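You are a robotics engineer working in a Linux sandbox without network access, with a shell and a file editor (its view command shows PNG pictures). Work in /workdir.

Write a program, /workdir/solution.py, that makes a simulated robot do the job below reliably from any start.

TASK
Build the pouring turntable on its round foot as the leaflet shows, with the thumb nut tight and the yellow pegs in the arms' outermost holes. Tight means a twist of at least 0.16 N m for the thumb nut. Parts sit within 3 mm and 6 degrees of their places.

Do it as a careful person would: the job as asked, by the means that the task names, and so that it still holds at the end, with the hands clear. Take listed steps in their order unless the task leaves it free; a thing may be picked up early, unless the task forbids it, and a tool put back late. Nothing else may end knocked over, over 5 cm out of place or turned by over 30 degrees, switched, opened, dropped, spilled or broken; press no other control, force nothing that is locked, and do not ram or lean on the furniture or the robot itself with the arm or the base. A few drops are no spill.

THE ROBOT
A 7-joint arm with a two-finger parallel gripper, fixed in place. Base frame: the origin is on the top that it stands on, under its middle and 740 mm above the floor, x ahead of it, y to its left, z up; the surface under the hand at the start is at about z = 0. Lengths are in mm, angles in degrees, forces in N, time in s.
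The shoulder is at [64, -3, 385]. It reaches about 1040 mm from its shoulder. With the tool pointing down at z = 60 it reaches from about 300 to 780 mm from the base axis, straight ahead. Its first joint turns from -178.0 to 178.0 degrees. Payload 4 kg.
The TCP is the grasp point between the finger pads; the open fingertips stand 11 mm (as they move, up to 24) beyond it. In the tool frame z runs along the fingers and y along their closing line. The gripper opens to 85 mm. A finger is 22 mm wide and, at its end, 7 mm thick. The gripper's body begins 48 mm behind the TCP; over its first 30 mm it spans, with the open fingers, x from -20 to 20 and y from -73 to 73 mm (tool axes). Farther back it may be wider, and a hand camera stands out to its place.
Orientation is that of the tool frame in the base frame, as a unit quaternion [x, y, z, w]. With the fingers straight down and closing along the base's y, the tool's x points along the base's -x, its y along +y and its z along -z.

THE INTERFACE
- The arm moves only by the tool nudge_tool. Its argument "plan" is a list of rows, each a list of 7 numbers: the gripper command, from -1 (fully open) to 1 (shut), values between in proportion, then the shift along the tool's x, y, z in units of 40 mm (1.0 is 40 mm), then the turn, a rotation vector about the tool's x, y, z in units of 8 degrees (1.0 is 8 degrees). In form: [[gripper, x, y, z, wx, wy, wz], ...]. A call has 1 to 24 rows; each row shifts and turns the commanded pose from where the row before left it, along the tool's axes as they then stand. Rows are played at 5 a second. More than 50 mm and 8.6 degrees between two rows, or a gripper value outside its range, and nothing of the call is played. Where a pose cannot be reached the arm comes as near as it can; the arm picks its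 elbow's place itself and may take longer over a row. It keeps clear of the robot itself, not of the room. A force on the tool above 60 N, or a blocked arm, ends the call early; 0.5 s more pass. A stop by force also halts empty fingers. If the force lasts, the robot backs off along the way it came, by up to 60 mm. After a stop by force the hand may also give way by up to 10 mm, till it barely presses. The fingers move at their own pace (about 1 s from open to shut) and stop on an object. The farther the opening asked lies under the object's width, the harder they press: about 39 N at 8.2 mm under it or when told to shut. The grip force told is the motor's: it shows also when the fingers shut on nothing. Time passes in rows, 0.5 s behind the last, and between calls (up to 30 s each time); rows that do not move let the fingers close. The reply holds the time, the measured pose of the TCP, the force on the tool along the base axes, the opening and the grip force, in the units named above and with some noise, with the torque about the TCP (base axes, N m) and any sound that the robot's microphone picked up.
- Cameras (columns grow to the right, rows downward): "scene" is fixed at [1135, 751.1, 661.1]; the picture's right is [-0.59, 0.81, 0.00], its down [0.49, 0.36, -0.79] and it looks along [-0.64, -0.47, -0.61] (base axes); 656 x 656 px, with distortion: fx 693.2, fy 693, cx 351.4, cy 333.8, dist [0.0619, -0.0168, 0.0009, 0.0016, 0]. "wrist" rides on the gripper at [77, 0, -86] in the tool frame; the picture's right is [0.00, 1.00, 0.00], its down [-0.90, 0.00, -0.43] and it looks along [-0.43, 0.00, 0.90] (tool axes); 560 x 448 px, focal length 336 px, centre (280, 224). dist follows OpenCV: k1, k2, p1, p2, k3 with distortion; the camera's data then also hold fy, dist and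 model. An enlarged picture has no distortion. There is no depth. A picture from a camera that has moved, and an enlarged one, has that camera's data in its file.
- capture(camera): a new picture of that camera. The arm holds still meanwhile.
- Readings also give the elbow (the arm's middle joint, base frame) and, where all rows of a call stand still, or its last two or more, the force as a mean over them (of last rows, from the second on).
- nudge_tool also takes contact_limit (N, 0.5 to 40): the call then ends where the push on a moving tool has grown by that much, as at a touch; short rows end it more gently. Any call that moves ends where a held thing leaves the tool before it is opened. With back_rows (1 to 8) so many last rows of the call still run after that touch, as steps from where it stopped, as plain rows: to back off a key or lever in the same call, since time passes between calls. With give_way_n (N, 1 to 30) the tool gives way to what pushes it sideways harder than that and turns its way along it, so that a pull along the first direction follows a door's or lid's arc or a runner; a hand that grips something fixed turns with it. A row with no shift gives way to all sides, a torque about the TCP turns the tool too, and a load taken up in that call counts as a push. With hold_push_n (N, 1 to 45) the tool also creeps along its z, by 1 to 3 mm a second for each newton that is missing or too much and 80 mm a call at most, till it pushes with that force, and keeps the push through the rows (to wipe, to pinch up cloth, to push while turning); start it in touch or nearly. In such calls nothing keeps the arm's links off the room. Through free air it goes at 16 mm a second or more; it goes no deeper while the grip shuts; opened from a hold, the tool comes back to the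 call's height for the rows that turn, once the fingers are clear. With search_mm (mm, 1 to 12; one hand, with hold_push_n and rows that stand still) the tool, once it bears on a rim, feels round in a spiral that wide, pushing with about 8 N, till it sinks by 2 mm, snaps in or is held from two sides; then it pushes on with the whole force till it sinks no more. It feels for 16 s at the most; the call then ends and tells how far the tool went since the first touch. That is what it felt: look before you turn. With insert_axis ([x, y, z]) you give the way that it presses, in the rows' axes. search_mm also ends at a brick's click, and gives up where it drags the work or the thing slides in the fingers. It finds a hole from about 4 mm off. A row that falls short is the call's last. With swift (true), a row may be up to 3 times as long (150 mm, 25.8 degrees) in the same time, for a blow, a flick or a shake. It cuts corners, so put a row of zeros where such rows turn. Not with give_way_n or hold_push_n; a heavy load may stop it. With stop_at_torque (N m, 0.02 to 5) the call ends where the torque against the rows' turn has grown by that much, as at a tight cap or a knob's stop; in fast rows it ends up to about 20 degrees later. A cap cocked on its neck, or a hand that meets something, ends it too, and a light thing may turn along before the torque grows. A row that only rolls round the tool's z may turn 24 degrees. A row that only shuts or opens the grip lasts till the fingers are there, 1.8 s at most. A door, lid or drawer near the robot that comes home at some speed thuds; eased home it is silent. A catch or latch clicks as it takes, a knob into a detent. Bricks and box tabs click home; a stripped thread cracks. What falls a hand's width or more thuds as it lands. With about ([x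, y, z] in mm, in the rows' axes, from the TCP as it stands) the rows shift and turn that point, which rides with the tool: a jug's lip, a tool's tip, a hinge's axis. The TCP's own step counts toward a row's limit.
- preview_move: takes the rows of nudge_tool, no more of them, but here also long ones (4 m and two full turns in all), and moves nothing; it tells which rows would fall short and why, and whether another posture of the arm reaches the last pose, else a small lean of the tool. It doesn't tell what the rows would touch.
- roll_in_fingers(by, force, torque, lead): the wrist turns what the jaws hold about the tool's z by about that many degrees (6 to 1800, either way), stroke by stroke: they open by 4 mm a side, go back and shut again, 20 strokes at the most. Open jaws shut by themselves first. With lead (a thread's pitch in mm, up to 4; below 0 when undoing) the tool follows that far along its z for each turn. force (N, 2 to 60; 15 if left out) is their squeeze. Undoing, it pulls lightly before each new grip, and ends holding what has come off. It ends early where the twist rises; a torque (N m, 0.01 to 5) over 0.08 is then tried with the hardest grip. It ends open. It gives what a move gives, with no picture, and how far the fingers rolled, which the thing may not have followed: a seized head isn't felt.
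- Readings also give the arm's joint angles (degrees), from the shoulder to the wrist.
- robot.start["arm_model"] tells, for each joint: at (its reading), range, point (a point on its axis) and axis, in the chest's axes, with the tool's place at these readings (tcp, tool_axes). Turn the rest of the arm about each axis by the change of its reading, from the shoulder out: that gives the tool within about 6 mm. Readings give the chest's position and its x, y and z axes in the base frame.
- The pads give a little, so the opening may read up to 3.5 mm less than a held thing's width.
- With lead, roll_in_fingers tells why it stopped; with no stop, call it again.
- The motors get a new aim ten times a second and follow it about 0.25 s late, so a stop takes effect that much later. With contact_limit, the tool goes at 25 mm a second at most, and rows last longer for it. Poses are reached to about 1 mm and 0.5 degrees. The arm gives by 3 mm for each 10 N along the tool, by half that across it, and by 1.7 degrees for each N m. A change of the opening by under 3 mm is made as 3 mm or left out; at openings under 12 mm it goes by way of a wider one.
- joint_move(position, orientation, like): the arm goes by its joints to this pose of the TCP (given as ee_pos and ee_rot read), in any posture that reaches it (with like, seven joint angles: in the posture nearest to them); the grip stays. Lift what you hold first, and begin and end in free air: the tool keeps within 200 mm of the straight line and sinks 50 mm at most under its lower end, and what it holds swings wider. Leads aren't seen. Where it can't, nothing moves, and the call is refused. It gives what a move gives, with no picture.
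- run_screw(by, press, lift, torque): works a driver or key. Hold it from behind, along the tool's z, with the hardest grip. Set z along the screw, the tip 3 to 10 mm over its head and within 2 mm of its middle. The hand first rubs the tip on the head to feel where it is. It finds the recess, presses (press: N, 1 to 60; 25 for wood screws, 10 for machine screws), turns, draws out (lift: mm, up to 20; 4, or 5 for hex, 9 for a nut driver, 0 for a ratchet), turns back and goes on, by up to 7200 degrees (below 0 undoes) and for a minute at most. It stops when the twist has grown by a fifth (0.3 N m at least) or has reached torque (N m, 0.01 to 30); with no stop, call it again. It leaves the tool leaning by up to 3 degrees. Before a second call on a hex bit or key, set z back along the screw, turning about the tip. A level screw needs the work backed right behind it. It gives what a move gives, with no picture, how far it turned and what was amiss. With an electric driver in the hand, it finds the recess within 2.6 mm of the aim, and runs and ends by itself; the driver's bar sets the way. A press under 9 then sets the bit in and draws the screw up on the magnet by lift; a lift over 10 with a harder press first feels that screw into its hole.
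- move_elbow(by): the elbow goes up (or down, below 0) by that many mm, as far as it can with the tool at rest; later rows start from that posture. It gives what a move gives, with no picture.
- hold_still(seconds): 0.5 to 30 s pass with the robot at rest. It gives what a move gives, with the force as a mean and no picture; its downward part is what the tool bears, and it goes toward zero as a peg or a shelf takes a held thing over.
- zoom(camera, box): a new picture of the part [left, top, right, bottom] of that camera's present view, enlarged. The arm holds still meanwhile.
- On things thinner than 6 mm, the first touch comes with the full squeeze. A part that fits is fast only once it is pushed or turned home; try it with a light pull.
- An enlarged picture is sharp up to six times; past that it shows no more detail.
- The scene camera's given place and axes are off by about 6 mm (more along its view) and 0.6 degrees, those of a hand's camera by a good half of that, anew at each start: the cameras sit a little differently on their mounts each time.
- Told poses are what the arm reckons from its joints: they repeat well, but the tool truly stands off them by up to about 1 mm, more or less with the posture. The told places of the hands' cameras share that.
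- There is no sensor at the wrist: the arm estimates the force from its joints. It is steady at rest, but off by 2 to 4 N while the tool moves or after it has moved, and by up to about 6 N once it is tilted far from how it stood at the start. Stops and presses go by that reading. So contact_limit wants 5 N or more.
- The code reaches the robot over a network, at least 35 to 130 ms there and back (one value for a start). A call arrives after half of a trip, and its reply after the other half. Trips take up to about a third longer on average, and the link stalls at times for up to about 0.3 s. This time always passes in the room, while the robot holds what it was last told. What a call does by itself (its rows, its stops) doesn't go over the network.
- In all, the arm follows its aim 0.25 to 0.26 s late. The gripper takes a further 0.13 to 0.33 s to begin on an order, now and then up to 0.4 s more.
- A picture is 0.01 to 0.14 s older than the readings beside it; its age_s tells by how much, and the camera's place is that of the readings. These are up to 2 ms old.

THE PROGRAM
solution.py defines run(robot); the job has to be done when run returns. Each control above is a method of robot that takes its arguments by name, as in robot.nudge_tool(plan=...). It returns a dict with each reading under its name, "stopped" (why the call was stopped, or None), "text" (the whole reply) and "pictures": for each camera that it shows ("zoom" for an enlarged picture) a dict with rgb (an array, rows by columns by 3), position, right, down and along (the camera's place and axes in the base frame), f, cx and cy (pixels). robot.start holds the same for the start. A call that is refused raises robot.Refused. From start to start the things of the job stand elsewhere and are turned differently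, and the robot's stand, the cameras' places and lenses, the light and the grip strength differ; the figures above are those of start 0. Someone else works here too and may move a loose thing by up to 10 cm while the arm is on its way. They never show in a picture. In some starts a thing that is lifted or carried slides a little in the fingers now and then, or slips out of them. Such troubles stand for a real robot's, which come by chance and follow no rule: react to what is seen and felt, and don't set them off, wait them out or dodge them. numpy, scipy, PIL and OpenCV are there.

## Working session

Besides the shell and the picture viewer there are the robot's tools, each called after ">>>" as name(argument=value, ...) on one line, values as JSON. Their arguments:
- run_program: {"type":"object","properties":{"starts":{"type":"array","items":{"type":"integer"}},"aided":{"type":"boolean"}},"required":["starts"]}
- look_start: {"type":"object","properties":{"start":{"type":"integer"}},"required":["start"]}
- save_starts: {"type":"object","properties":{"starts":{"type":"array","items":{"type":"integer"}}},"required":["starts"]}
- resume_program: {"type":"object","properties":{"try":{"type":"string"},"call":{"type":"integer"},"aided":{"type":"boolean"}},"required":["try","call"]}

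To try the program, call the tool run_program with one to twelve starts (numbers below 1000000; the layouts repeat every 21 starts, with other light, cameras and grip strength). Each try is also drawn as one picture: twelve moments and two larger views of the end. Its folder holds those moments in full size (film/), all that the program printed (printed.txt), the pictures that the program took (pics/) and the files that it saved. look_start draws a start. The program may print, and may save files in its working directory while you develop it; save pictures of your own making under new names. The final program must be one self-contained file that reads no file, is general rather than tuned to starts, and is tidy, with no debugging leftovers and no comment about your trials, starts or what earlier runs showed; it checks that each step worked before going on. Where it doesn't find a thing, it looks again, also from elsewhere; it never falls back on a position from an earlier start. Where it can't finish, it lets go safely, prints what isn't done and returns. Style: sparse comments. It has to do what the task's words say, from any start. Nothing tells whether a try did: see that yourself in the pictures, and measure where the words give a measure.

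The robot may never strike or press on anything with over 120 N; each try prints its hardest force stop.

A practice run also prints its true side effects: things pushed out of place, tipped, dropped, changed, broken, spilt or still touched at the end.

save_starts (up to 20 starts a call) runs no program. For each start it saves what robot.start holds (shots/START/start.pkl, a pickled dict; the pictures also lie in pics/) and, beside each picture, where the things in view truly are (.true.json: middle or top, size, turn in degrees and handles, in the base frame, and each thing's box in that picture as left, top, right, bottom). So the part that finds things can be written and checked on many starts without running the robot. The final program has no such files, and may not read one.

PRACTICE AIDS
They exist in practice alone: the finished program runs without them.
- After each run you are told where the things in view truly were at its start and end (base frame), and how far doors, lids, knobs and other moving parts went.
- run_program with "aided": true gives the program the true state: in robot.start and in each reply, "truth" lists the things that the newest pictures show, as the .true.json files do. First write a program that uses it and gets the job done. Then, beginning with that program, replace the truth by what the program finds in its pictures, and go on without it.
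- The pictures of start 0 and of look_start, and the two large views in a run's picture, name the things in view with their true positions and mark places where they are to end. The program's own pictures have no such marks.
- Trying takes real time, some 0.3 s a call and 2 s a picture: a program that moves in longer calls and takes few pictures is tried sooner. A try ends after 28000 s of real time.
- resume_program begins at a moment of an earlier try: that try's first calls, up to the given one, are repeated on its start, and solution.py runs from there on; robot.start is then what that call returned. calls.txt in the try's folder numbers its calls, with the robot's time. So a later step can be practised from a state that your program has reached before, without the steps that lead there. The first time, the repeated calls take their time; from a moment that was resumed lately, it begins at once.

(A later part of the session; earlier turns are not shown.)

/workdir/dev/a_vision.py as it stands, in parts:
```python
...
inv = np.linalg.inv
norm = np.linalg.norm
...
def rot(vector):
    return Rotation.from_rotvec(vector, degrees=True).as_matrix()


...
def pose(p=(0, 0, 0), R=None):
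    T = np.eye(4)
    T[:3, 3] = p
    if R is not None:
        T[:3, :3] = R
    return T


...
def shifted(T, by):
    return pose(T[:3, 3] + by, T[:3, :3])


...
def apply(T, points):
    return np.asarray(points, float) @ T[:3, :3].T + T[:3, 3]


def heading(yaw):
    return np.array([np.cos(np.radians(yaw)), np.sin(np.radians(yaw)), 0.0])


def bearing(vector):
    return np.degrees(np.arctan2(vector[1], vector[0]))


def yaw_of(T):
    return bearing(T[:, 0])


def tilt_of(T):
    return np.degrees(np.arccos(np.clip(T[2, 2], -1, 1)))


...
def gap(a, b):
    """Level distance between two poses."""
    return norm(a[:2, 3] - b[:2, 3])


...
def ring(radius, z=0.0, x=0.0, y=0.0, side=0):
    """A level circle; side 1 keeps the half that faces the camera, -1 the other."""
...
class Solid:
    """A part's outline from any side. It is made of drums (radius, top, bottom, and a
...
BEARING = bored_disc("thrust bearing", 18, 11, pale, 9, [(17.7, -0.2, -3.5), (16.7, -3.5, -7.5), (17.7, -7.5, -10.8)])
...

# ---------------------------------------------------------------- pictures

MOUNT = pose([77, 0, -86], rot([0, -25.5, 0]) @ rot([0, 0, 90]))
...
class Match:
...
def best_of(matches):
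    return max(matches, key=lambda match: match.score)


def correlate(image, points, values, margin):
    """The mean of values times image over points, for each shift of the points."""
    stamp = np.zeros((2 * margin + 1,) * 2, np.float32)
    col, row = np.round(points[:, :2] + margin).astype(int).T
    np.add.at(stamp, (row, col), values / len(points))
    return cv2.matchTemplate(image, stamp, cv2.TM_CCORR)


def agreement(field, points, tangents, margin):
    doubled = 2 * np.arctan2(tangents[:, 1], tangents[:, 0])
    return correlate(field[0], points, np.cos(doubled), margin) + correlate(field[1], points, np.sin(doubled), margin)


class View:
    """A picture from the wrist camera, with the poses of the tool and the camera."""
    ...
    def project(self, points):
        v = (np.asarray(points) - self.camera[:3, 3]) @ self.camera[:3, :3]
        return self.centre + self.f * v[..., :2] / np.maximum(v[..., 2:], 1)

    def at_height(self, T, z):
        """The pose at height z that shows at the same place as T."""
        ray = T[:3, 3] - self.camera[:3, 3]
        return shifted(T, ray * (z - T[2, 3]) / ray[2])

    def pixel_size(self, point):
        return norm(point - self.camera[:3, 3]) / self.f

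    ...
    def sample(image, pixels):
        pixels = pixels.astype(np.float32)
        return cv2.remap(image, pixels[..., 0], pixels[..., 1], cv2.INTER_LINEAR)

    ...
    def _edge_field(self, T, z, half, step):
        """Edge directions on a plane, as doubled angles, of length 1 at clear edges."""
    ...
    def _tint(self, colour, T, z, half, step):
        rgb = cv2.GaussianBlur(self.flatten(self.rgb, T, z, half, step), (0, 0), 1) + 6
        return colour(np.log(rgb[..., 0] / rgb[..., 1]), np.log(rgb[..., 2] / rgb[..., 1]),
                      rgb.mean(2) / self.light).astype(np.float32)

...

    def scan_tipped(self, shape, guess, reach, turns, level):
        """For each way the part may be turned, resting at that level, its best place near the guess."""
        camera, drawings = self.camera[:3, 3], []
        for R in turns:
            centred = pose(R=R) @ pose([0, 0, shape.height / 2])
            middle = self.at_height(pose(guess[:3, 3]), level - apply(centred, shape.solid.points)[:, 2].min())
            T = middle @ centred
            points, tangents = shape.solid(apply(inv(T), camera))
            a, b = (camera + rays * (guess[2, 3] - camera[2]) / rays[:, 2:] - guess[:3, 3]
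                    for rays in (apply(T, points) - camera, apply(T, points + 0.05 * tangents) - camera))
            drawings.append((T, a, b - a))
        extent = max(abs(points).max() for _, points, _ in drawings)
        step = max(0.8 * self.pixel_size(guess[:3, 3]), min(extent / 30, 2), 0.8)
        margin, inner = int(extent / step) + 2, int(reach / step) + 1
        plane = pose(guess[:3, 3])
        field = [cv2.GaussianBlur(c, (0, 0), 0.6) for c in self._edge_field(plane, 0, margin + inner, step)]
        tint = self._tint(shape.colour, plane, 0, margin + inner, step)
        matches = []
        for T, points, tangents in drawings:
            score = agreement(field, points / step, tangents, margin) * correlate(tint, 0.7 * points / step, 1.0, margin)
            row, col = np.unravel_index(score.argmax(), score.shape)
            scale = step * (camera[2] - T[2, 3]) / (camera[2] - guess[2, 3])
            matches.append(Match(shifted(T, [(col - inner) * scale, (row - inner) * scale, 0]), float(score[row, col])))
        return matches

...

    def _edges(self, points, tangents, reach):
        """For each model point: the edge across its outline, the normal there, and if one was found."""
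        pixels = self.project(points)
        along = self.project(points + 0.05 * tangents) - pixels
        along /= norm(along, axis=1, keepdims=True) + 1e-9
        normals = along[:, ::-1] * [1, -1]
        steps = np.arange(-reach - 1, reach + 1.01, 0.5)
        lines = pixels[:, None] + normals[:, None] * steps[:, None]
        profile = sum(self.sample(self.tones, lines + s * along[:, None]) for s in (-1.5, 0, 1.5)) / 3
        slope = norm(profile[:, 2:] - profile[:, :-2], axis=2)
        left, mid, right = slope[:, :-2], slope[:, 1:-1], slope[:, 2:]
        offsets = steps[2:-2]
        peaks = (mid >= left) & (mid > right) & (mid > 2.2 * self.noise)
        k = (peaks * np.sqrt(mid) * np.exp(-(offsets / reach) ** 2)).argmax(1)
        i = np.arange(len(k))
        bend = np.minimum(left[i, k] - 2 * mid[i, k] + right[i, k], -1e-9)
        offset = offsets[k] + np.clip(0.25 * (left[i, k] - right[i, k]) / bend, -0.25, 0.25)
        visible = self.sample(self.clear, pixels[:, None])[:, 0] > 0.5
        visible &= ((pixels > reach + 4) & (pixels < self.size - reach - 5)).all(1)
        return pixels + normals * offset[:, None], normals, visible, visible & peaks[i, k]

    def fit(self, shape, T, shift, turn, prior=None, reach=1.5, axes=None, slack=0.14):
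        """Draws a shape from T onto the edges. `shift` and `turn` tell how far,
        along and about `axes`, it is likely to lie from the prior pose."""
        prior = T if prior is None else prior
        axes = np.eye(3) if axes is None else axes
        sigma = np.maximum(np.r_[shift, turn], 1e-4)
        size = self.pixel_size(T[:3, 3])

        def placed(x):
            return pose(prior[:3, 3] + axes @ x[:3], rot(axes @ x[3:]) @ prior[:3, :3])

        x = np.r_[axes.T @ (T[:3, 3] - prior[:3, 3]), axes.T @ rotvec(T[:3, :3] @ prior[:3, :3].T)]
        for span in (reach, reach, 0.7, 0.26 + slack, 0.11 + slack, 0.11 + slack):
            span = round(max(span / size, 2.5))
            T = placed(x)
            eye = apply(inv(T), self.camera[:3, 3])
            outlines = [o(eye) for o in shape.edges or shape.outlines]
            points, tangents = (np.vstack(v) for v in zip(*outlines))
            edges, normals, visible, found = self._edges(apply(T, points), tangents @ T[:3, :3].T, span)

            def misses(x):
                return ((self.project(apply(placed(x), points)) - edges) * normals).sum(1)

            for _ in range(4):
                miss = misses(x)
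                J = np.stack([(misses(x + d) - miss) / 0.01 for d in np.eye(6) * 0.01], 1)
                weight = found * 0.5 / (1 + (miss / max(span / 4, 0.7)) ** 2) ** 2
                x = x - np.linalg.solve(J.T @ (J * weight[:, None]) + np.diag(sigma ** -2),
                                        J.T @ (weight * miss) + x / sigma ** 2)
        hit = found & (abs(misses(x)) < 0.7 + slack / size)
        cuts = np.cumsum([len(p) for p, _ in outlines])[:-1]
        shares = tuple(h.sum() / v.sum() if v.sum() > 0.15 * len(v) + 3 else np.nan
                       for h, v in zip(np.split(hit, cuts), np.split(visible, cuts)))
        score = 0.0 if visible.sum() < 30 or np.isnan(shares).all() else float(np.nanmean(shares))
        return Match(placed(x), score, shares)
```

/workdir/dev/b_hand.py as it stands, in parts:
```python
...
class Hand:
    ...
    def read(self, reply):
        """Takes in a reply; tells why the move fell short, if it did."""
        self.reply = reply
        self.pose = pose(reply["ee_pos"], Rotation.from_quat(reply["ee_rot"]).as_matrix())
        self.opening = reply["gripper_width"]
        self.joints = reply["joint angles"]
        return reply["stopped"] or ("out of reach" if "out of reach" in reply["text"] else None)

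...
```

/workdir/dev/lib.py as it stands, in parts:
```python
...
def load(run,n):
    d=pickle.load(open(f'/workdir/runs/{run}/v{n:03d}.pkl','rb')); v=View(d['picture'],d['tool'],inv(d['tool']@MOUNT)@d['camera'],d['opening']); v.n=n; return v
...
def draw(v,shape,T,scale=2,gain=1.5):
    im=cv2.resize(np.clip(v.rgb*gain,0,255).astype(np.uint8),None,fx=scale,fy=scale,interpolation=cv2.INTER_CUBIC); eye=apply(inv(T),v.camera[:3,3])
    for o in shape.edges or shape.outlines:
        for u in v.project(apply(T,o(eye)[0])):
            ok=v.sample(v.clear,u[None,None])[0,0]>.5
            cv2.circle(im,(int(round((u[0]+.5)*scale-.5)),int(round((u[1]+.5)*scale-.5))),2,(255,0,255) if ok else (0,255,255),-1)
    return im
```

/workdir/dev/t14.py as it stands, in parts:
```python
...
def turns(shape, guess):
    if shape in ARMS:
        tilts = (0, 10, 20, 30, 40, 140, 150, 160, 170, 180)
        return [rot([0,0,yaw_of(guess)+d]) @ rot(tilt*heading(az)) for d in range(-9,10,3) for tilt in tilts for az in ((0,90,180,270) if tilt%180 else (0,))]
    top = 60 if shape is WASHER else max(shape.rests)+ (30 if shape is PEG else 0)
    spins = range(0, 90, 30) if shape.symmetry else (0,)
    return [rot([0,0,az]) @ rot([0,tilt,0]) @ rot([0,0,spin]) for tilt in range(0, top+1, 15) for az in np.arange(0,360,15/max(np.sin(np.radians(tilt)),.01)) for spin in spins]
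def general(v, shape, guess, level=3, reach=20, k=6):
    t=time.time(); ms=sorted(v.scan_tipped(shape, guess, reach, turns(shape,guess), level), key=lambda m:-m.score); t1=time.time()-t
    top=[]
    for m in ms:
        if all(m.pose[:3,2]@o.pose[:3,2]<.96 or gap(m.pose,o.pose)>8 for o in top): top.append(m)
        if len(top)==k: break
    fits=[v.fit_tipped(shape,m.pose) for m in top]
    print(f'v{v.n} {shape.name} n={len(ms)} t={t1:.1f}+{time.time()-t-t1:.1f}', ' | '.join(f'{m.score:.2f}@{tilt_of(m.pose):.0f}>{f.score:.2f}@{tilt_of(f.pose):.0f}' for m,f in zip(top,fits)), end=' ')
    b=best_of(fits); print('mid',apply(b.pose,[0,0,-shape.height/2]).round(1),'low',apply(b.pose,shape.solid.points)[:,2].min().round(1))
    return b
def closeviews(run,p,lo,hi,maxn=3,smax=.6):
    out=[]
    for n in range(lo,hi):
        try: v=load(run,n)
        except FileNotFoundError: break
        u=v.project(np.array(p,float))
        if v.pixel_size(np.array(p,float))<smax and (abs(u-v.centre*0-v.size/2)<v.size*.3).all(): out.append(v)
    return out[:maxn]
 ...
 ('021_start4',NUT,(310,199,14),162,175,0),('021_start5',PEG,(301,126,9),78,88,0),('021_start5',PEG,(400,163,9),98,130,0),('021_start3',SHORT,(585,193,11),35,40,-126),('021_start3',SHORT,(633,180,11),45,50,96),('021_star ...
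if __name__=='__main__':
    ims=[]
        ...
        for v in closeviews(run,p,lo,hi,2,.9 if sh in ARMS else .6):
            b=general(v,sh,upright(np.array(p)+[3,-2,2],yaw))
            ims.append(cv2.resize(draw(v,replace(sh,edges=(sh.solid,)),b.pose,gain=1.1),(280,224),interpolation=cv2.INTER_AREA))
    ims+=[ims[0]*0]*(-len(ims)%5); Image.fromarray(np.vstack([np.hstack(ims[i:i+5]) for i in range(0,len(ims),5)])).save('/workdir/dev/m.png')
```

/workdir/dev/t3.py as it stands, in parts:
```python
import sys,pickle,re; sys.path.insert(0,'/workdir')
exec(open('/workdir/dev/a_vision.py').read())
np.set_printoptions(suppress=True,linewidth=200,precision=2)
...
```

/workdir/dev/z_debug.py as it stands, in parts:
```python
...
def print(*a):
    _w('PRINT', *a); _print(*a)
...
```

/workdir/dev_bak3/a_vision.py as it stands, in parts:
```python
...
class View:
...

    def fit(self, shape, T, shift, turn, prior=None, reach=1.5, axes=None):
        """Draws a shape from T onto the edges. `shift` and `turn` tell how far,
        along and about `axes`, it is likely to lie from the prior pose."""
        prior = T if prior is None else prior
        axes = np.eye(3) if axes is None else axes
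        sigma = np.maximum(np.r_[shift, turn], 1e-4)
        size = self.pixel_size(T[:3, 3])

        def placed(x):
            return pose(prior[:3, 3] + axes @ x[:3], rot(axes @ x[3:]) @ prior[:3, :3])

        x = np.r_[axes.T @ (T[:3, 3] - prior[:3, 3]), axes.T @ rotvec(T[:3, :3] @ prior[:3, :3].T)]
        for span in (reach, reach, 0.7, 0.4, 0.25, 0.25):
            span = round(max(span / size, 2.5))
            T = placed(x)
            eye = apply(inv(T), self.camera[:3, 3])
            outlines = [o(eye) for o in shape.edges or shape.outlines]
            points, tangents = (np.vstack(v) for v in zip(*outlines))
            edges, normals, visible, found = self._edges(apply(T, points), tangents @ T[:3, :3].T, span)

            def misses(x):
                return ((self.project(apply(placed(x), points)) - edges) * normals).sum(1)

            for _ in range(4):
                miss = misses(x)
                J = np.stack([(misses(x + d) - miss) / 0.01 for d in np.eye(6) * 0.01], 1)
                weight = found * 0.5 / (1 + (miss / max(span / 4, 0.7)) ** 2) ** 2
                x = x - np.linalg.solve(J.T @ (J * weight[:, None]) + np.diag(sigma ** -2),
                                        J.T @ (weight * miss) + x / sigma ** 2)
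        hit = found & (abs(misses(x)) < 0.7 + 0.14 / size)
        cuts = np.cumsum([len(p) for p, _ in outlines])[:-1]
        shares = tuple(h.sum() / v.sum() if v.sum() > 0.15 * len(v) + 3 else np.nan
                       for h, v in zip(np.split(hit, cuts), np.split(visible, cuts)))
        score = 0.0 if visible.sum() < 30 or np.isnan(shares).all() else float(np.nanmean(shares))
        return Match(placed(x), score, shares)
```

View /workdir/dev/m.png

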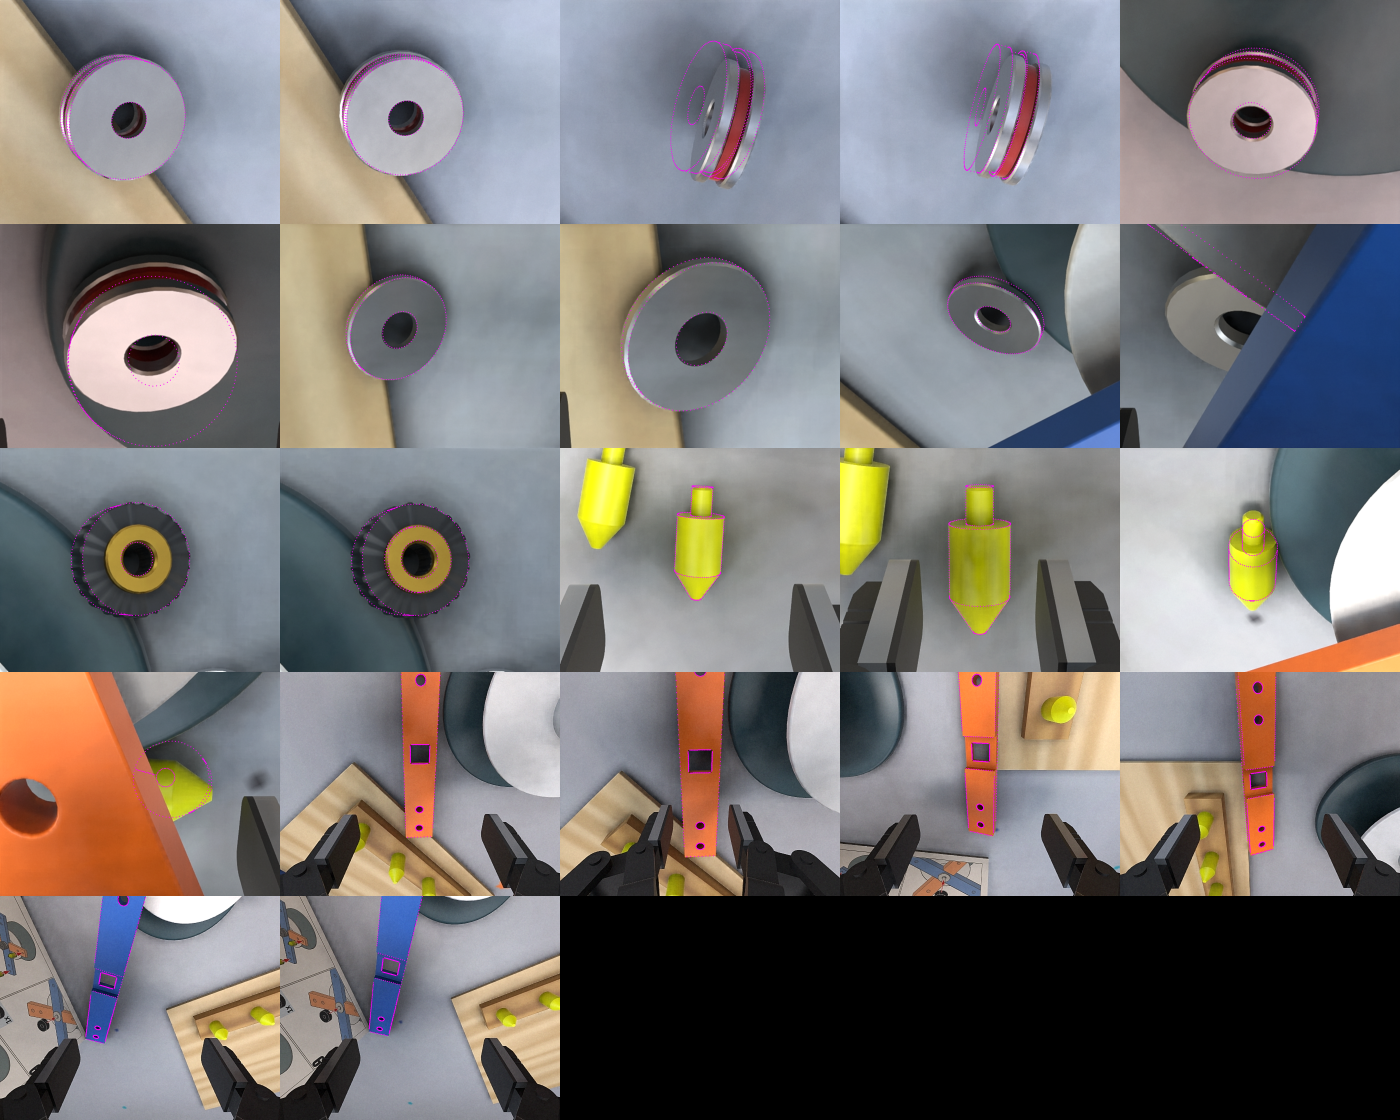

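```bash
cd /workdir; python3 - <<'EOF'
p='/workdir/dev/a_vision.py'; s=open(p).read()
s=s.replace(", axes=None, slack=0.14):",", axes=None):").replace("0.7 + slack / size","0.7 + 0.14 / size").replace("(reach, reach, 0.7, 0.26 + slack, 0.11 + slack, 0.11 + slack)","(reach, reach, 0.7, 0.4, 0.25, 0.25)")
a=s.index('    def scan_tipped('); b=s.index('    def _edges(self')
s=s[:a]+'''    def scan_tipped(self, shape, poses, reach):
        """Each of the poses, which show at about the same place, shifted to where it suits best."""
        camera, drawings = self.camera[:3, 3], []
        plane = pose(middle_of(shape, poses[0]))
        for T in poses:
            points, tangents = shape.solid(apply(inv(T), camera))
            a, b = (camera - plane[:3, 3] + rays * (plane[2, 3] - camera[2]) / np.minimum(rays[:, 2:], -1)
                    for rays in (apply(T, points) - camera, apply(T, points + 0.05 * tangents) - camera))
            near = abs(a).max(1) < 160
            drawings.append((a[near], (b - a)[near]))
        extent = max(abs(points).max(initial=1) for points, _ in drawings)
        step = max(0.8 * self.pixel_size(plane[:3, 3]), min(extent / 30, 2), 0.8)
        margin, inner = int(extent / step) + 2, int(reach / step) + 1
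        field = [cv2.GaussianBlur(c, (0, 0), 0.6) for c in self._edge_field(plane, 0, margin + inner, step)]
        tint = self._tint(shape.colour, plane, 0, margin + inner, step)
        matches = []
        for T, (points, tangents) in zip(poses, drawings):
            score = agreement(field, points / step, tangents, margin)
            score *= np.minimum(1.6 * correlate(tint, 0.7 * points / step, 1.0, margin), 1)
            row, col = np.unravel_index(score.argmax(), score.shape)
            scale = step * (camera[2] - middle_of(shape, T)[2]) / (camera[2] - plane[2, 3])
            matches.append(Match(shifted(T, [(col - inner) * scale, (row - inner) * scale, 0]), float(score[row, col])))
        return matches

    def fit_tipped(self, shape, T):
        """Draws a part onto the edges, in all six directions."""
        middle = pose(middle_of(shape, T))
        by = 3 if shape.radius > 100 else 6
        near = [self.at_height(middle, middle[2, 3] + dz) @ pose(R=rot([x, y, 0])) @ inv(middle) @ T
                for dz in (0, -7, 7) for x, y in product((0, -by, by), repeat=2)]
        match = best_of(self.scan_tipped(shape, near, 3))
        for _ in range(2):
            match = self.fit(replace(shape, edges=(shape.solid,)), match.pose, (5, 5, 5), (8, 8, 8), reach=1.2)
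        points, tangents = shape.solid(apply(inv(match.pose), self.camera[:3, 3]))
        return Match(match.pose, match.score, (self._agreement(apply(match.pose, points), tangents @ match.pose[:3, :3].T),))

    def _agreement(self, points, tangents):
        pixels = self.project(points)
        along = self.project(points + 0.05 * tangents) - pixels
        along /= norm(along, axis=1, keepdims=True) + 1e-9
        visible = (self.sample(self.clear, pixels[:, None])[:, 0] > 0.5) & ((pixels > 4) & (pixels < self.size - 5)).all(1)
        normal = along[:, ::-1] * [1, -1]
        best = 0
        for k in (-0.7, 0, 0.7):
            at = pixels + k * normal
            across, on = (((self.sample(self.tones, (at + d)[:, None]) - self.sample(self.tones, (at - d)[:, None]))[:, 0] ** 2).sum(1) / 4 for d in (normal, along))
            best = np.maximum(best, (across - 3 * on) / (across + on + (3 * self.noise) ** 2))
        return float(best[visible].sum() / max(visible.sum(), 30))

'''+s[b:]
s=s.replace('''# ---------------------------------------------------------------- pictures
''','''def middle_of(shape, T):
    return apply(T, [0, 0, -shape.height / 2])


def lowest_of(shape, T):
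    return apply(T, shape.solid.points)[:, 2].min()


# ---------------------------------------------------------------- pictures
''')
s=s.replace("np.add.at(stamp, (row, col), values / len(points))","np.add.at(stamp, (row, col), values / max(len(points), 1))")
open(p,'w').write(s)
p='/workdir/dev/t14.py'; s=open(p).read()
a=s.index('def general('); b=s.index('def closeviews')
s=s[:a]+'''def reduce(v,p,size=.34):
    k=v.pixel_size(np.array(p,float))/size
    if k>=1: return v
    rgb=cv2.resize(v.rgb,None,fx=k,fy=k,interpolation=cv2.INTER_AREA); k=rgb.shape[1]/v.rgb.shape[1]
    w=View(dict(rgb=rgb,f=v.f*k,cx=(v.centre[0]+.5)*k,cy=(v.centre[1]+.5)*k),v.tool,inv(v.tool@MOUNT)@v.camera,85); w.clear=cv2.resize(v.clear,rgb.shape[1::-1]); w.n=v.n; return w
def resting(v,shape,guess,R,level):
    T=pose(R=R)@pose([0,0,shape.height/2]); return v.at_height(pose(guess[:3,3]),level-lowest_of(shape,T))@T
def general(v, shape, guess, level=3, reach=20, k=8):
    t=time.time(); ms=sorted(v.scan_tipped(shape, [resting(v,shape,guess,R,level) for R in turns(shape,guess)], reach), key=lambda m:-m.score); t1=time.time()-t
    top=[]
    for m in ms:
        if all(m.pose[:3,2]@o.pose[:3,2]<.96 or gap(m.pose,o.pose)>8 for o in top): top.append(m)
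        if len(top)==k: break
    fits=[v.fit_tipped(shape,m.pose) for m in top]
    print(f'v{v.n} {shape.name[-7:]} t={t1:.1f}+{time.time()-t-t1:.1f}', ' | '.join(f'{i}:{m.score:.2f}@{tilt_of(m.pose):.0f}>{f.score:.2f}/{f.shares[0]:.2f}@{tilt_of(f.pose):.0f}' for i,(m,f) in sorted(enumerate(zip(top,fits)),key=lambda x:-x[1][1].shares[0])[:4]), end=' ')
    b=max(fits,key=lambda f:f.shares[0]); print('mid',middle_of(shape,b.pose).round(1),'low',lowest_of(shape,b.pose).round(1))
    return b
'''+s[b:]
s=s.replace("            b=general(","            v=reduce(v,p); b=general(").replace("gain=1.1),","scale=max(2,int(1100/v.rgb.shape[1])),gain=1.1),")
open(p,'w').write(s)
EOF
python3 dev/t14.py
```

```text
021_start1 (252, 330, 12)
v18 bearing t=0.4+0.9 2:0.59@30>0.73/0.88@26 | 1:0.67@15>0.72/0.87@19 | 5:0.49@45>0.79/0.86@27 | 0:0.68@15>0.62/0.81@26 mid [252.2 330.4  13. ] low 0.6
v23 bearing t=0.4+0.9 3:0.62@30>0.79/0.92@19 | 7:0.47@45>0.80/0.92@19 | 1:0.72@15>0.68/0.91@12 | 5:0.53@15>0.75/0.88@20 mid [249.5 323.5   8.9] low -1.9
021_start1 (310, 238, 17)
v70 bearing t=0.4+0.9 0:0.46@90>0.57/0.58@96 | 1:0.46@90>0.57/0.57@84 | 6:0.32@75>0.50/0.47@85 | 4:0.34@75>0.49/0.45@77 mid [310.1 234.7  10.1] low -8.1
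v79 bearing t=0.4+0.9 0:0.45@90>0.52/0.56@96 | 1:0.45@90>0.51/0.56@84 | 3:0.35@75>0.51/0.50@82 | 6:0.32@75>0.44/0.45@85 mid [310.7 236.7  14.7] low -3.5
021_start2 (351, 247, 20)
v48 bearing t=0.4+1.0 6:0.58@30>0.62/0.92@7 | 0:0.83@0>0.66/0.92@5 | 5:0.62@30>0.64/0.87@12 | 2:0.68@30>0.69/0.81@25 mid [348.3 245.9  13.8] low 6.4
v49 bearing t=0.3+1.0 0:0.75@15>0.57/0.84@10 | 7:0.55@30>0.57/0.84@13 | 3:0.62@15>0.59/0.78@6 | 2:0.67@30>0.55/0.69@42 mid [352.7 242.4  14.9] low 6.5
021_start4 (277, 302, 8)
v54  washer t=0.0+0.5 0:0.73@30>0.86/0.89@28 | 2:0.62@0>0.72/0.83@20 | 6:0.51@30>0.72/0.82@21 | 7:0.48@30>0.53/0.78@25 mid [276.9 301.2   7.8] low -0.4
v55  washer t=0.1+0.5 0:0.55@30>0.86/0.84@28 | 6:0.34@45>0.86/0.84@28 | 2:0.41@15>0.82/0.81@26 | 5:0.34@45>0.74/0.78@31 mid [277.  301.    7.5] low -0.6
021_start4 (314, 245, 8)
v130  washer t=0.1+0.5 0:0.65@30>0.86/0.86@24 | 1:0.63@15>0.85/0.85@23 | 4:0.45@15>0.54/0.63@11 | 2:0.50@60>0.52/0.57@77 mid [313.1 244.4   9.3] low 2.2
v131  washer t=0.1+0.5 4:0.21@60>0.55/0.51@71 | 7:0.19@30>0.44/0.41@24 | 5:0.21@30>0.35/0.33@33 | 0:0.26@60>0.36/0.31@64 mid [307.  239.9   9.2] low -5.2
021_start4 (310, 199, 14)
v164 umb nut t=0.2+0.6 2:0.64@165>0.50/0.77@165 | 6:0.56@150>0.67/0.74@159 | 1:0.66@150>0.67/0.74@151 | 0:0.67@165>0.67/0.73@157 mid [311.1 199.9  16.5] low 6.0
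v165 umb nut t=0.2+0.6 1:0.65@150>0.72/0.77@153 | 6:0.57@150>0.68/0.75@159 | 0:0.68@165>0.69/0.74@157 | 2:0.64@165>0.55/0.72@170 mid [312.7 199.1  18.6] low 5.6
021_start5 (301, 126, 9)
v81 peg t=0.4+0.7 0:0.48@90>0.84/0.71@90 | 1:0.47@90>0.72/0.61@92 | 2:0.36@60>0.52/0.42@65 | 3:0.32@90>0.40/0.42@90 mid [301.6 126.1   7.8] low -1.2
v82 peg t=0.5+0.8 2:0.29@75>0.87/0.68@90 | 0:0.41@105>0.70/0.63@93 | 1:0.33@90>0.72/0.53@92 | 4:0.25@105>0.67/0.52@96 mid [301.3 126.1   8.2] low -0.8
021_start5 (400, 163, 9)
v106 peg t=0.5+0.7 4:0.48@75>0.83/0.81@90 | 0:0.63@105>0.69/0.69@97 | 2:0.50@90>0.66/0.66@91 | 3:0.49@45>0.59/0.56@42 mid [402.1 161.9   5.7] low -3.3
v107 peg t=0.5+0.7 4:0.16@75>0.41/0.36@78 | 6:0.15@120>0.42/0.32@125 | 0:0.27@30>0.41/0.31@28 | 1:0.20@60>0.40/0.29@56 mid [408.8 147.2  15.3] low 4.2
021_start3 (585, 193, 11)
v37 ort arm t=1.0+0.9 5:0.44@150>0.99/0.97@174 | 1:0.58@170>0.99/0.97@174 | 3:0.54@10>0.80/0.90@6 | 2:0.57@10>0.73/0.89@6 mid [586.6 191.5  10.8] low -1.0
v38 ort arm t=1.0+1.0 2:0.47@170>0.91/0.97@177 | 0:0.49@170>0.91/0.96@173 | 4:0.37@150>0.91/0.96@173 | 3:0.46@10>0.76/0.85@7 mid [585.9 191.7  10.7] low -0.4
021_start3 (633, 180, 11)
v47 ort arm t=1.0+1.1 5:0.49@30>0.58/0.85@25 | 2:0.56@170>0.56/0.85@168 | 3:0.53@10>0.64/0.77@4 | 0:0.59@170>0.67/0.77@162 mid [634.3 177.9   8.8] low -5.2
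v48 ort arm t=1.0+1.1 0:0.72@10>1.00/0.94@18 | 4:0.55@30>1.00/0.94@18 | 1:0.67@170>0.44/0.77@170 | 2:0.64@170>0.39/0.73@174 mid [634.  178.8  10.4] low -0.3
021_start3 (570, 105, 49)
v78 ong arm t=1.1+1.2 0:0.56@160>0.99/0.91@160 | 1:0.46@20>0.73/0.78@17 | 5:0.35@170>0.75/0.77@162 | 4:0.35@30>0.52/0.59@28 mid [570.2 104.1  48.2] low -0.3
v82 ong arm t=1.0+1.2 0:0.53@160>0.99/0.92@160 | 1:0.46@20>0.88/0.88@17 | 3:0.34@0>0.57/0.66@7 | 4:0.34@140>0.58/0.58@144 mid [570.  104.   48.4] low -0.4
```

```bash
cd /workdir; cat > dev/t15.py <<'EOF'
exec(open('/workdir/dev/t14.py').read().split("if __name__")[0])
sh=replace(BEARING,solid=Solid([(17.5,-0.1,-10.9)],marks=[ring(5.3),ring(5.3,-11)]))
ims=[]
for n in (70,79,92):
    v=load('021_start1',n); best=None
    for az in (27,117):
        T=pose([310,238,17.3],rot([0,0,az])@rot([0,90,0]))@pose([0,0,5.5])
        m=best_of(v.scan_tipped(sh,[T],6))
        if best is None or m.score>best.score: best=m; baz=az
    T=best.pose; f=v.fit(replace(sh,edges=(sh.solid,)),T,(1,1,.3),(.5,.5,2),reach=.8)
    print(n,baz,best.score,f.score,middle_of(sh,f.pose),yaw_of(f.pose@pose(R=rot([0,-90,0]))))
    T=f.pose; eye=apply(inv(T),v.camera[:3,3]); d=heading(bearing(eye))
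    zs=np.arange(1.5,-12.6,-.5); print(eye.round(0)); print(np.c_[zs,v.sample(v.rgb,v.project(apply(T,[d*17.6+[0,0,z] for z in zs]))[:,None])[:,0]].T.round(1))
    ims.append(draw(v,replace(sh,edges=(BEARING.solid,)),T,gain=1.1)[100:800,300:900])
Image.fromarray(cv2.resize(np.hstack(ims),None,fx=.7,fy=.7,interpolation=cv2.INTER_AREA)).save('/workdir/dev/m.png')
EOF
python3 dev/t15.py 2>&1 | tail -19 | head -13
```

```text
70 117 0.3810866177082062 0.8602150537634409 [310.39 238.67  17.14] 117.23486934860674
[-163.  -80.   27.]
[[  1.5   1.    0.5   0.   -0.5  -1.   -1.5  -2.   -2.5  -3.   -3.5  -4.   -4.5  -5.   -5.5  -6.   -6.5  -7.   -7.5  -8.   -8.5  -9.   -9.5 -10.  -10.5 -11.  -11.5 -12.  -12.5]
 [ 98.3  93.9  92.4  94.7  93.  150.9 151.3 157.3 157.1 158.7  99.9 108.2 130.7 136.4 134.7 132.7 125.1  70.4  67.4  80.  161.2 158.2 156.1 157.1 157.2 111.1 116.5 113.5 116.8]
 [102.3  99.2  97.2  96.5  92.2 157.7 158.6 165.  164.2 165.9  88.2  49.4  53.9  56.   55.   55.1  54.   28.4  39.6  74.7 168.  165.6 164.1 164.5 164.6 115.9 127.1 124.1 127.6]
 [112.7 110.2 106.9 105.2  96.2 172.4 175.6 182.  180.8 182.1  98.4  52.5  56.2  58.   57.7  56.8  57.4  30.1  38.5  80.3 184.6 181.  180.9 180.2 180.2 127.9 144.1 141.1 144.7]]
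79 117 0.406394362449646 0.8387096774193549 [310.27 238.99  17.09] 117.23751657208537
[-162.  -78.   29.]
[[  1.5   1.    0.5   0.   -0.5  -1.   -1.5  -2.   -2.5  -3.   -3.5  -4.   -4.5  -5.   -5.5  -6.   -6.5  -7.   -7.5  -8.   -8.5  -9.   -9.5 -10.  -10.5 -11.  -11.5 -12.  -12.5]
 [109.2 106.  104.4 106.2 117.8 180.6 180.2 181.2 181.2 183.6  90.8 126.7 149.2 152.  152.3 146.8 141.2  82.5  79.4 100.1 180.9 177.  180.1 178.8 179.6 130.2 129.  129.7 136. ]
 [115.4 111.3 109.5 109.6 117.4 189.4 188.2 189.2 189.7 192.3  72.8  57.6  62.8  64.   64.6  62.8  61.   32.   49.3  98.7 189.2 185.1 187.1 186.8 186.8 138.2 141.2 142.2 147.2]
 [128.4 124.3 121.2 118.9 121.4 207.8 207.1 208.6 208.7 210.4  79.   61.5  65.9  67.   67.9  65.9  65.   33.5  51.5 104.6 208.2 202.1 205.6 205.4 204.6 154.5 160.7 162.6 166.8]]
92 117 0.45982450246810913 0.44285714285714284 [316.66 232.55  17.41] 117.84884193807984
```

View /workdir/dev/m.png

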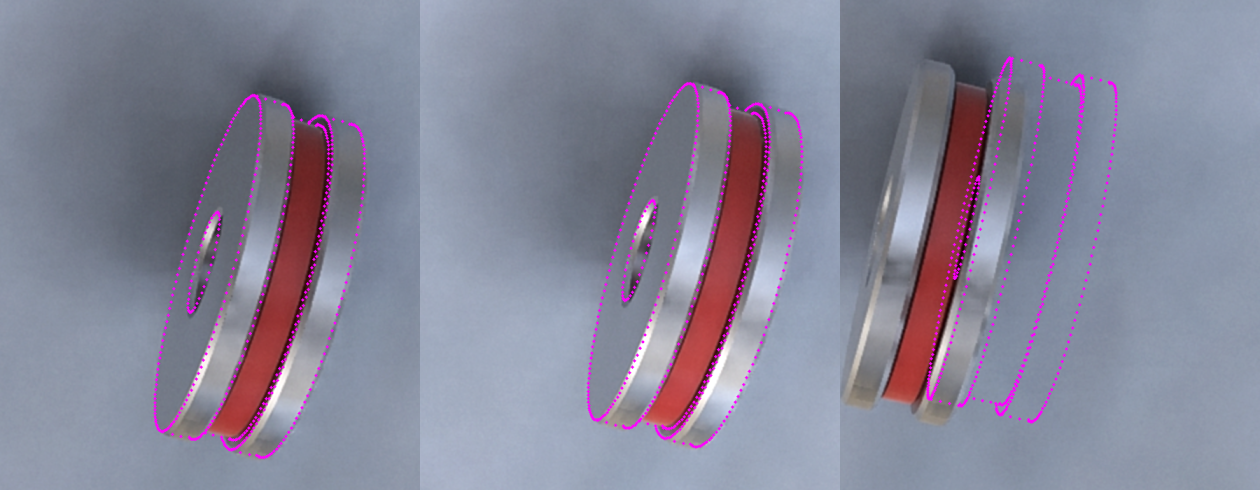

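```bash
cd /workdir; ls; ls dev dev_bak3; wc -l dev/a_vision.py dev/b_hand.py dev/c_job.py dev/z_debug.py dev_bak3/*.py; cat dev/mk.sh
```

```text
__pycache__
dev
dev_bak1
dev_bak2
dev_bak3
pics
runs
shots
solution.py
start0
dev:
a_vision.py
b_hand.py
base0.py
c_job.py
cal0.npy
chk.py
cnt
drops.py
drops_cfg.py
ex1.py
ex2.py
lib.py
m.png
meas.py
meas2.py
meas3.py
meas4.py
mk.sh
mont.py
old_c_job.txt
resume.txt
t1.py
t10.py
t11.py
t12.py
t13.py
t14.py
t15.py
t2.py
t3.py
t4.py
t5.py
t6.py
t7.py
t8.py
t9.py
x1.py
x2.py
x3.py
x4.py
x_base.py
z_debug.py

dev_bak3:
a_vision.py
b_hand.py
base0.py
c_job.py
cal0.npy
chk.py
ex1.py
ex2.py
lib.py
meas.py
meas2.py
meas3.py
meas4.py
mk.sh
mont.py
old_c_job.txt
resume.txt
t1.py
t10.py
t11.py
t12.py
t2.py
t3.py
t4.py
t5.py
t6.py
t7.py
t8.py
t9.py
x1.py
x2.py
x3.py
x4.py
x_base.py
z_debug.py
   570 dev/a_vision.py
   168 dev/b_hand.py
   758 dev/c_job.py
    75 dev/z_debug.py
   467 dev_bak3/a_vision.py
   168 dev_bak3/b_hand.py
    55 dev_bak3/base0.py
   758 dev_bak3/c_job.py
    21 dev_bak3/chk.py
    32 dev_bak3/ex1.py
    23 dev_bak3/ex2.py
    31 dev_bak3/lib.py
    54 dev_bak3/meas.py
    32 dev_bak3/meas2.py
    41 dev_bak3/meas3.py
    25 dev_bak3/meas4.py
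    11 dev_bak3/mont.py
    17 dev_bak3/t1.py
    19 dev_bak3/t10.py
    15 dev_bak3/t11.py
    20 dev_bak3/t12.py
    14 dev_bak3/t2.py
    30 dev_bak3/t3.py
    32 dev_bak3/t4.py
    26 dev_bak3/t5.py
    20 dev_bak3/t6.py
    23 dev_bak3/t7.py
    12 dev_bak3/t8.py
    29 dev_bak3/t9.py
    20 dev_bak3/x1.py
    19 dev_bak3/x2.py
    17 dev_bak3/x3.py
     8 dev_bak3/x4.py
    14 dev_bak3/x_base.py
    72 dev_bak3/z_debug.py
  3696 total
cd /workdir; cat dev/a_vision.py dev/b_hand.py dev/c_job.py > solution.py; [ "$1" = final ] || cat dev/z_debug.py >> solution.py; python3 -m py_compile solution.py; date
```

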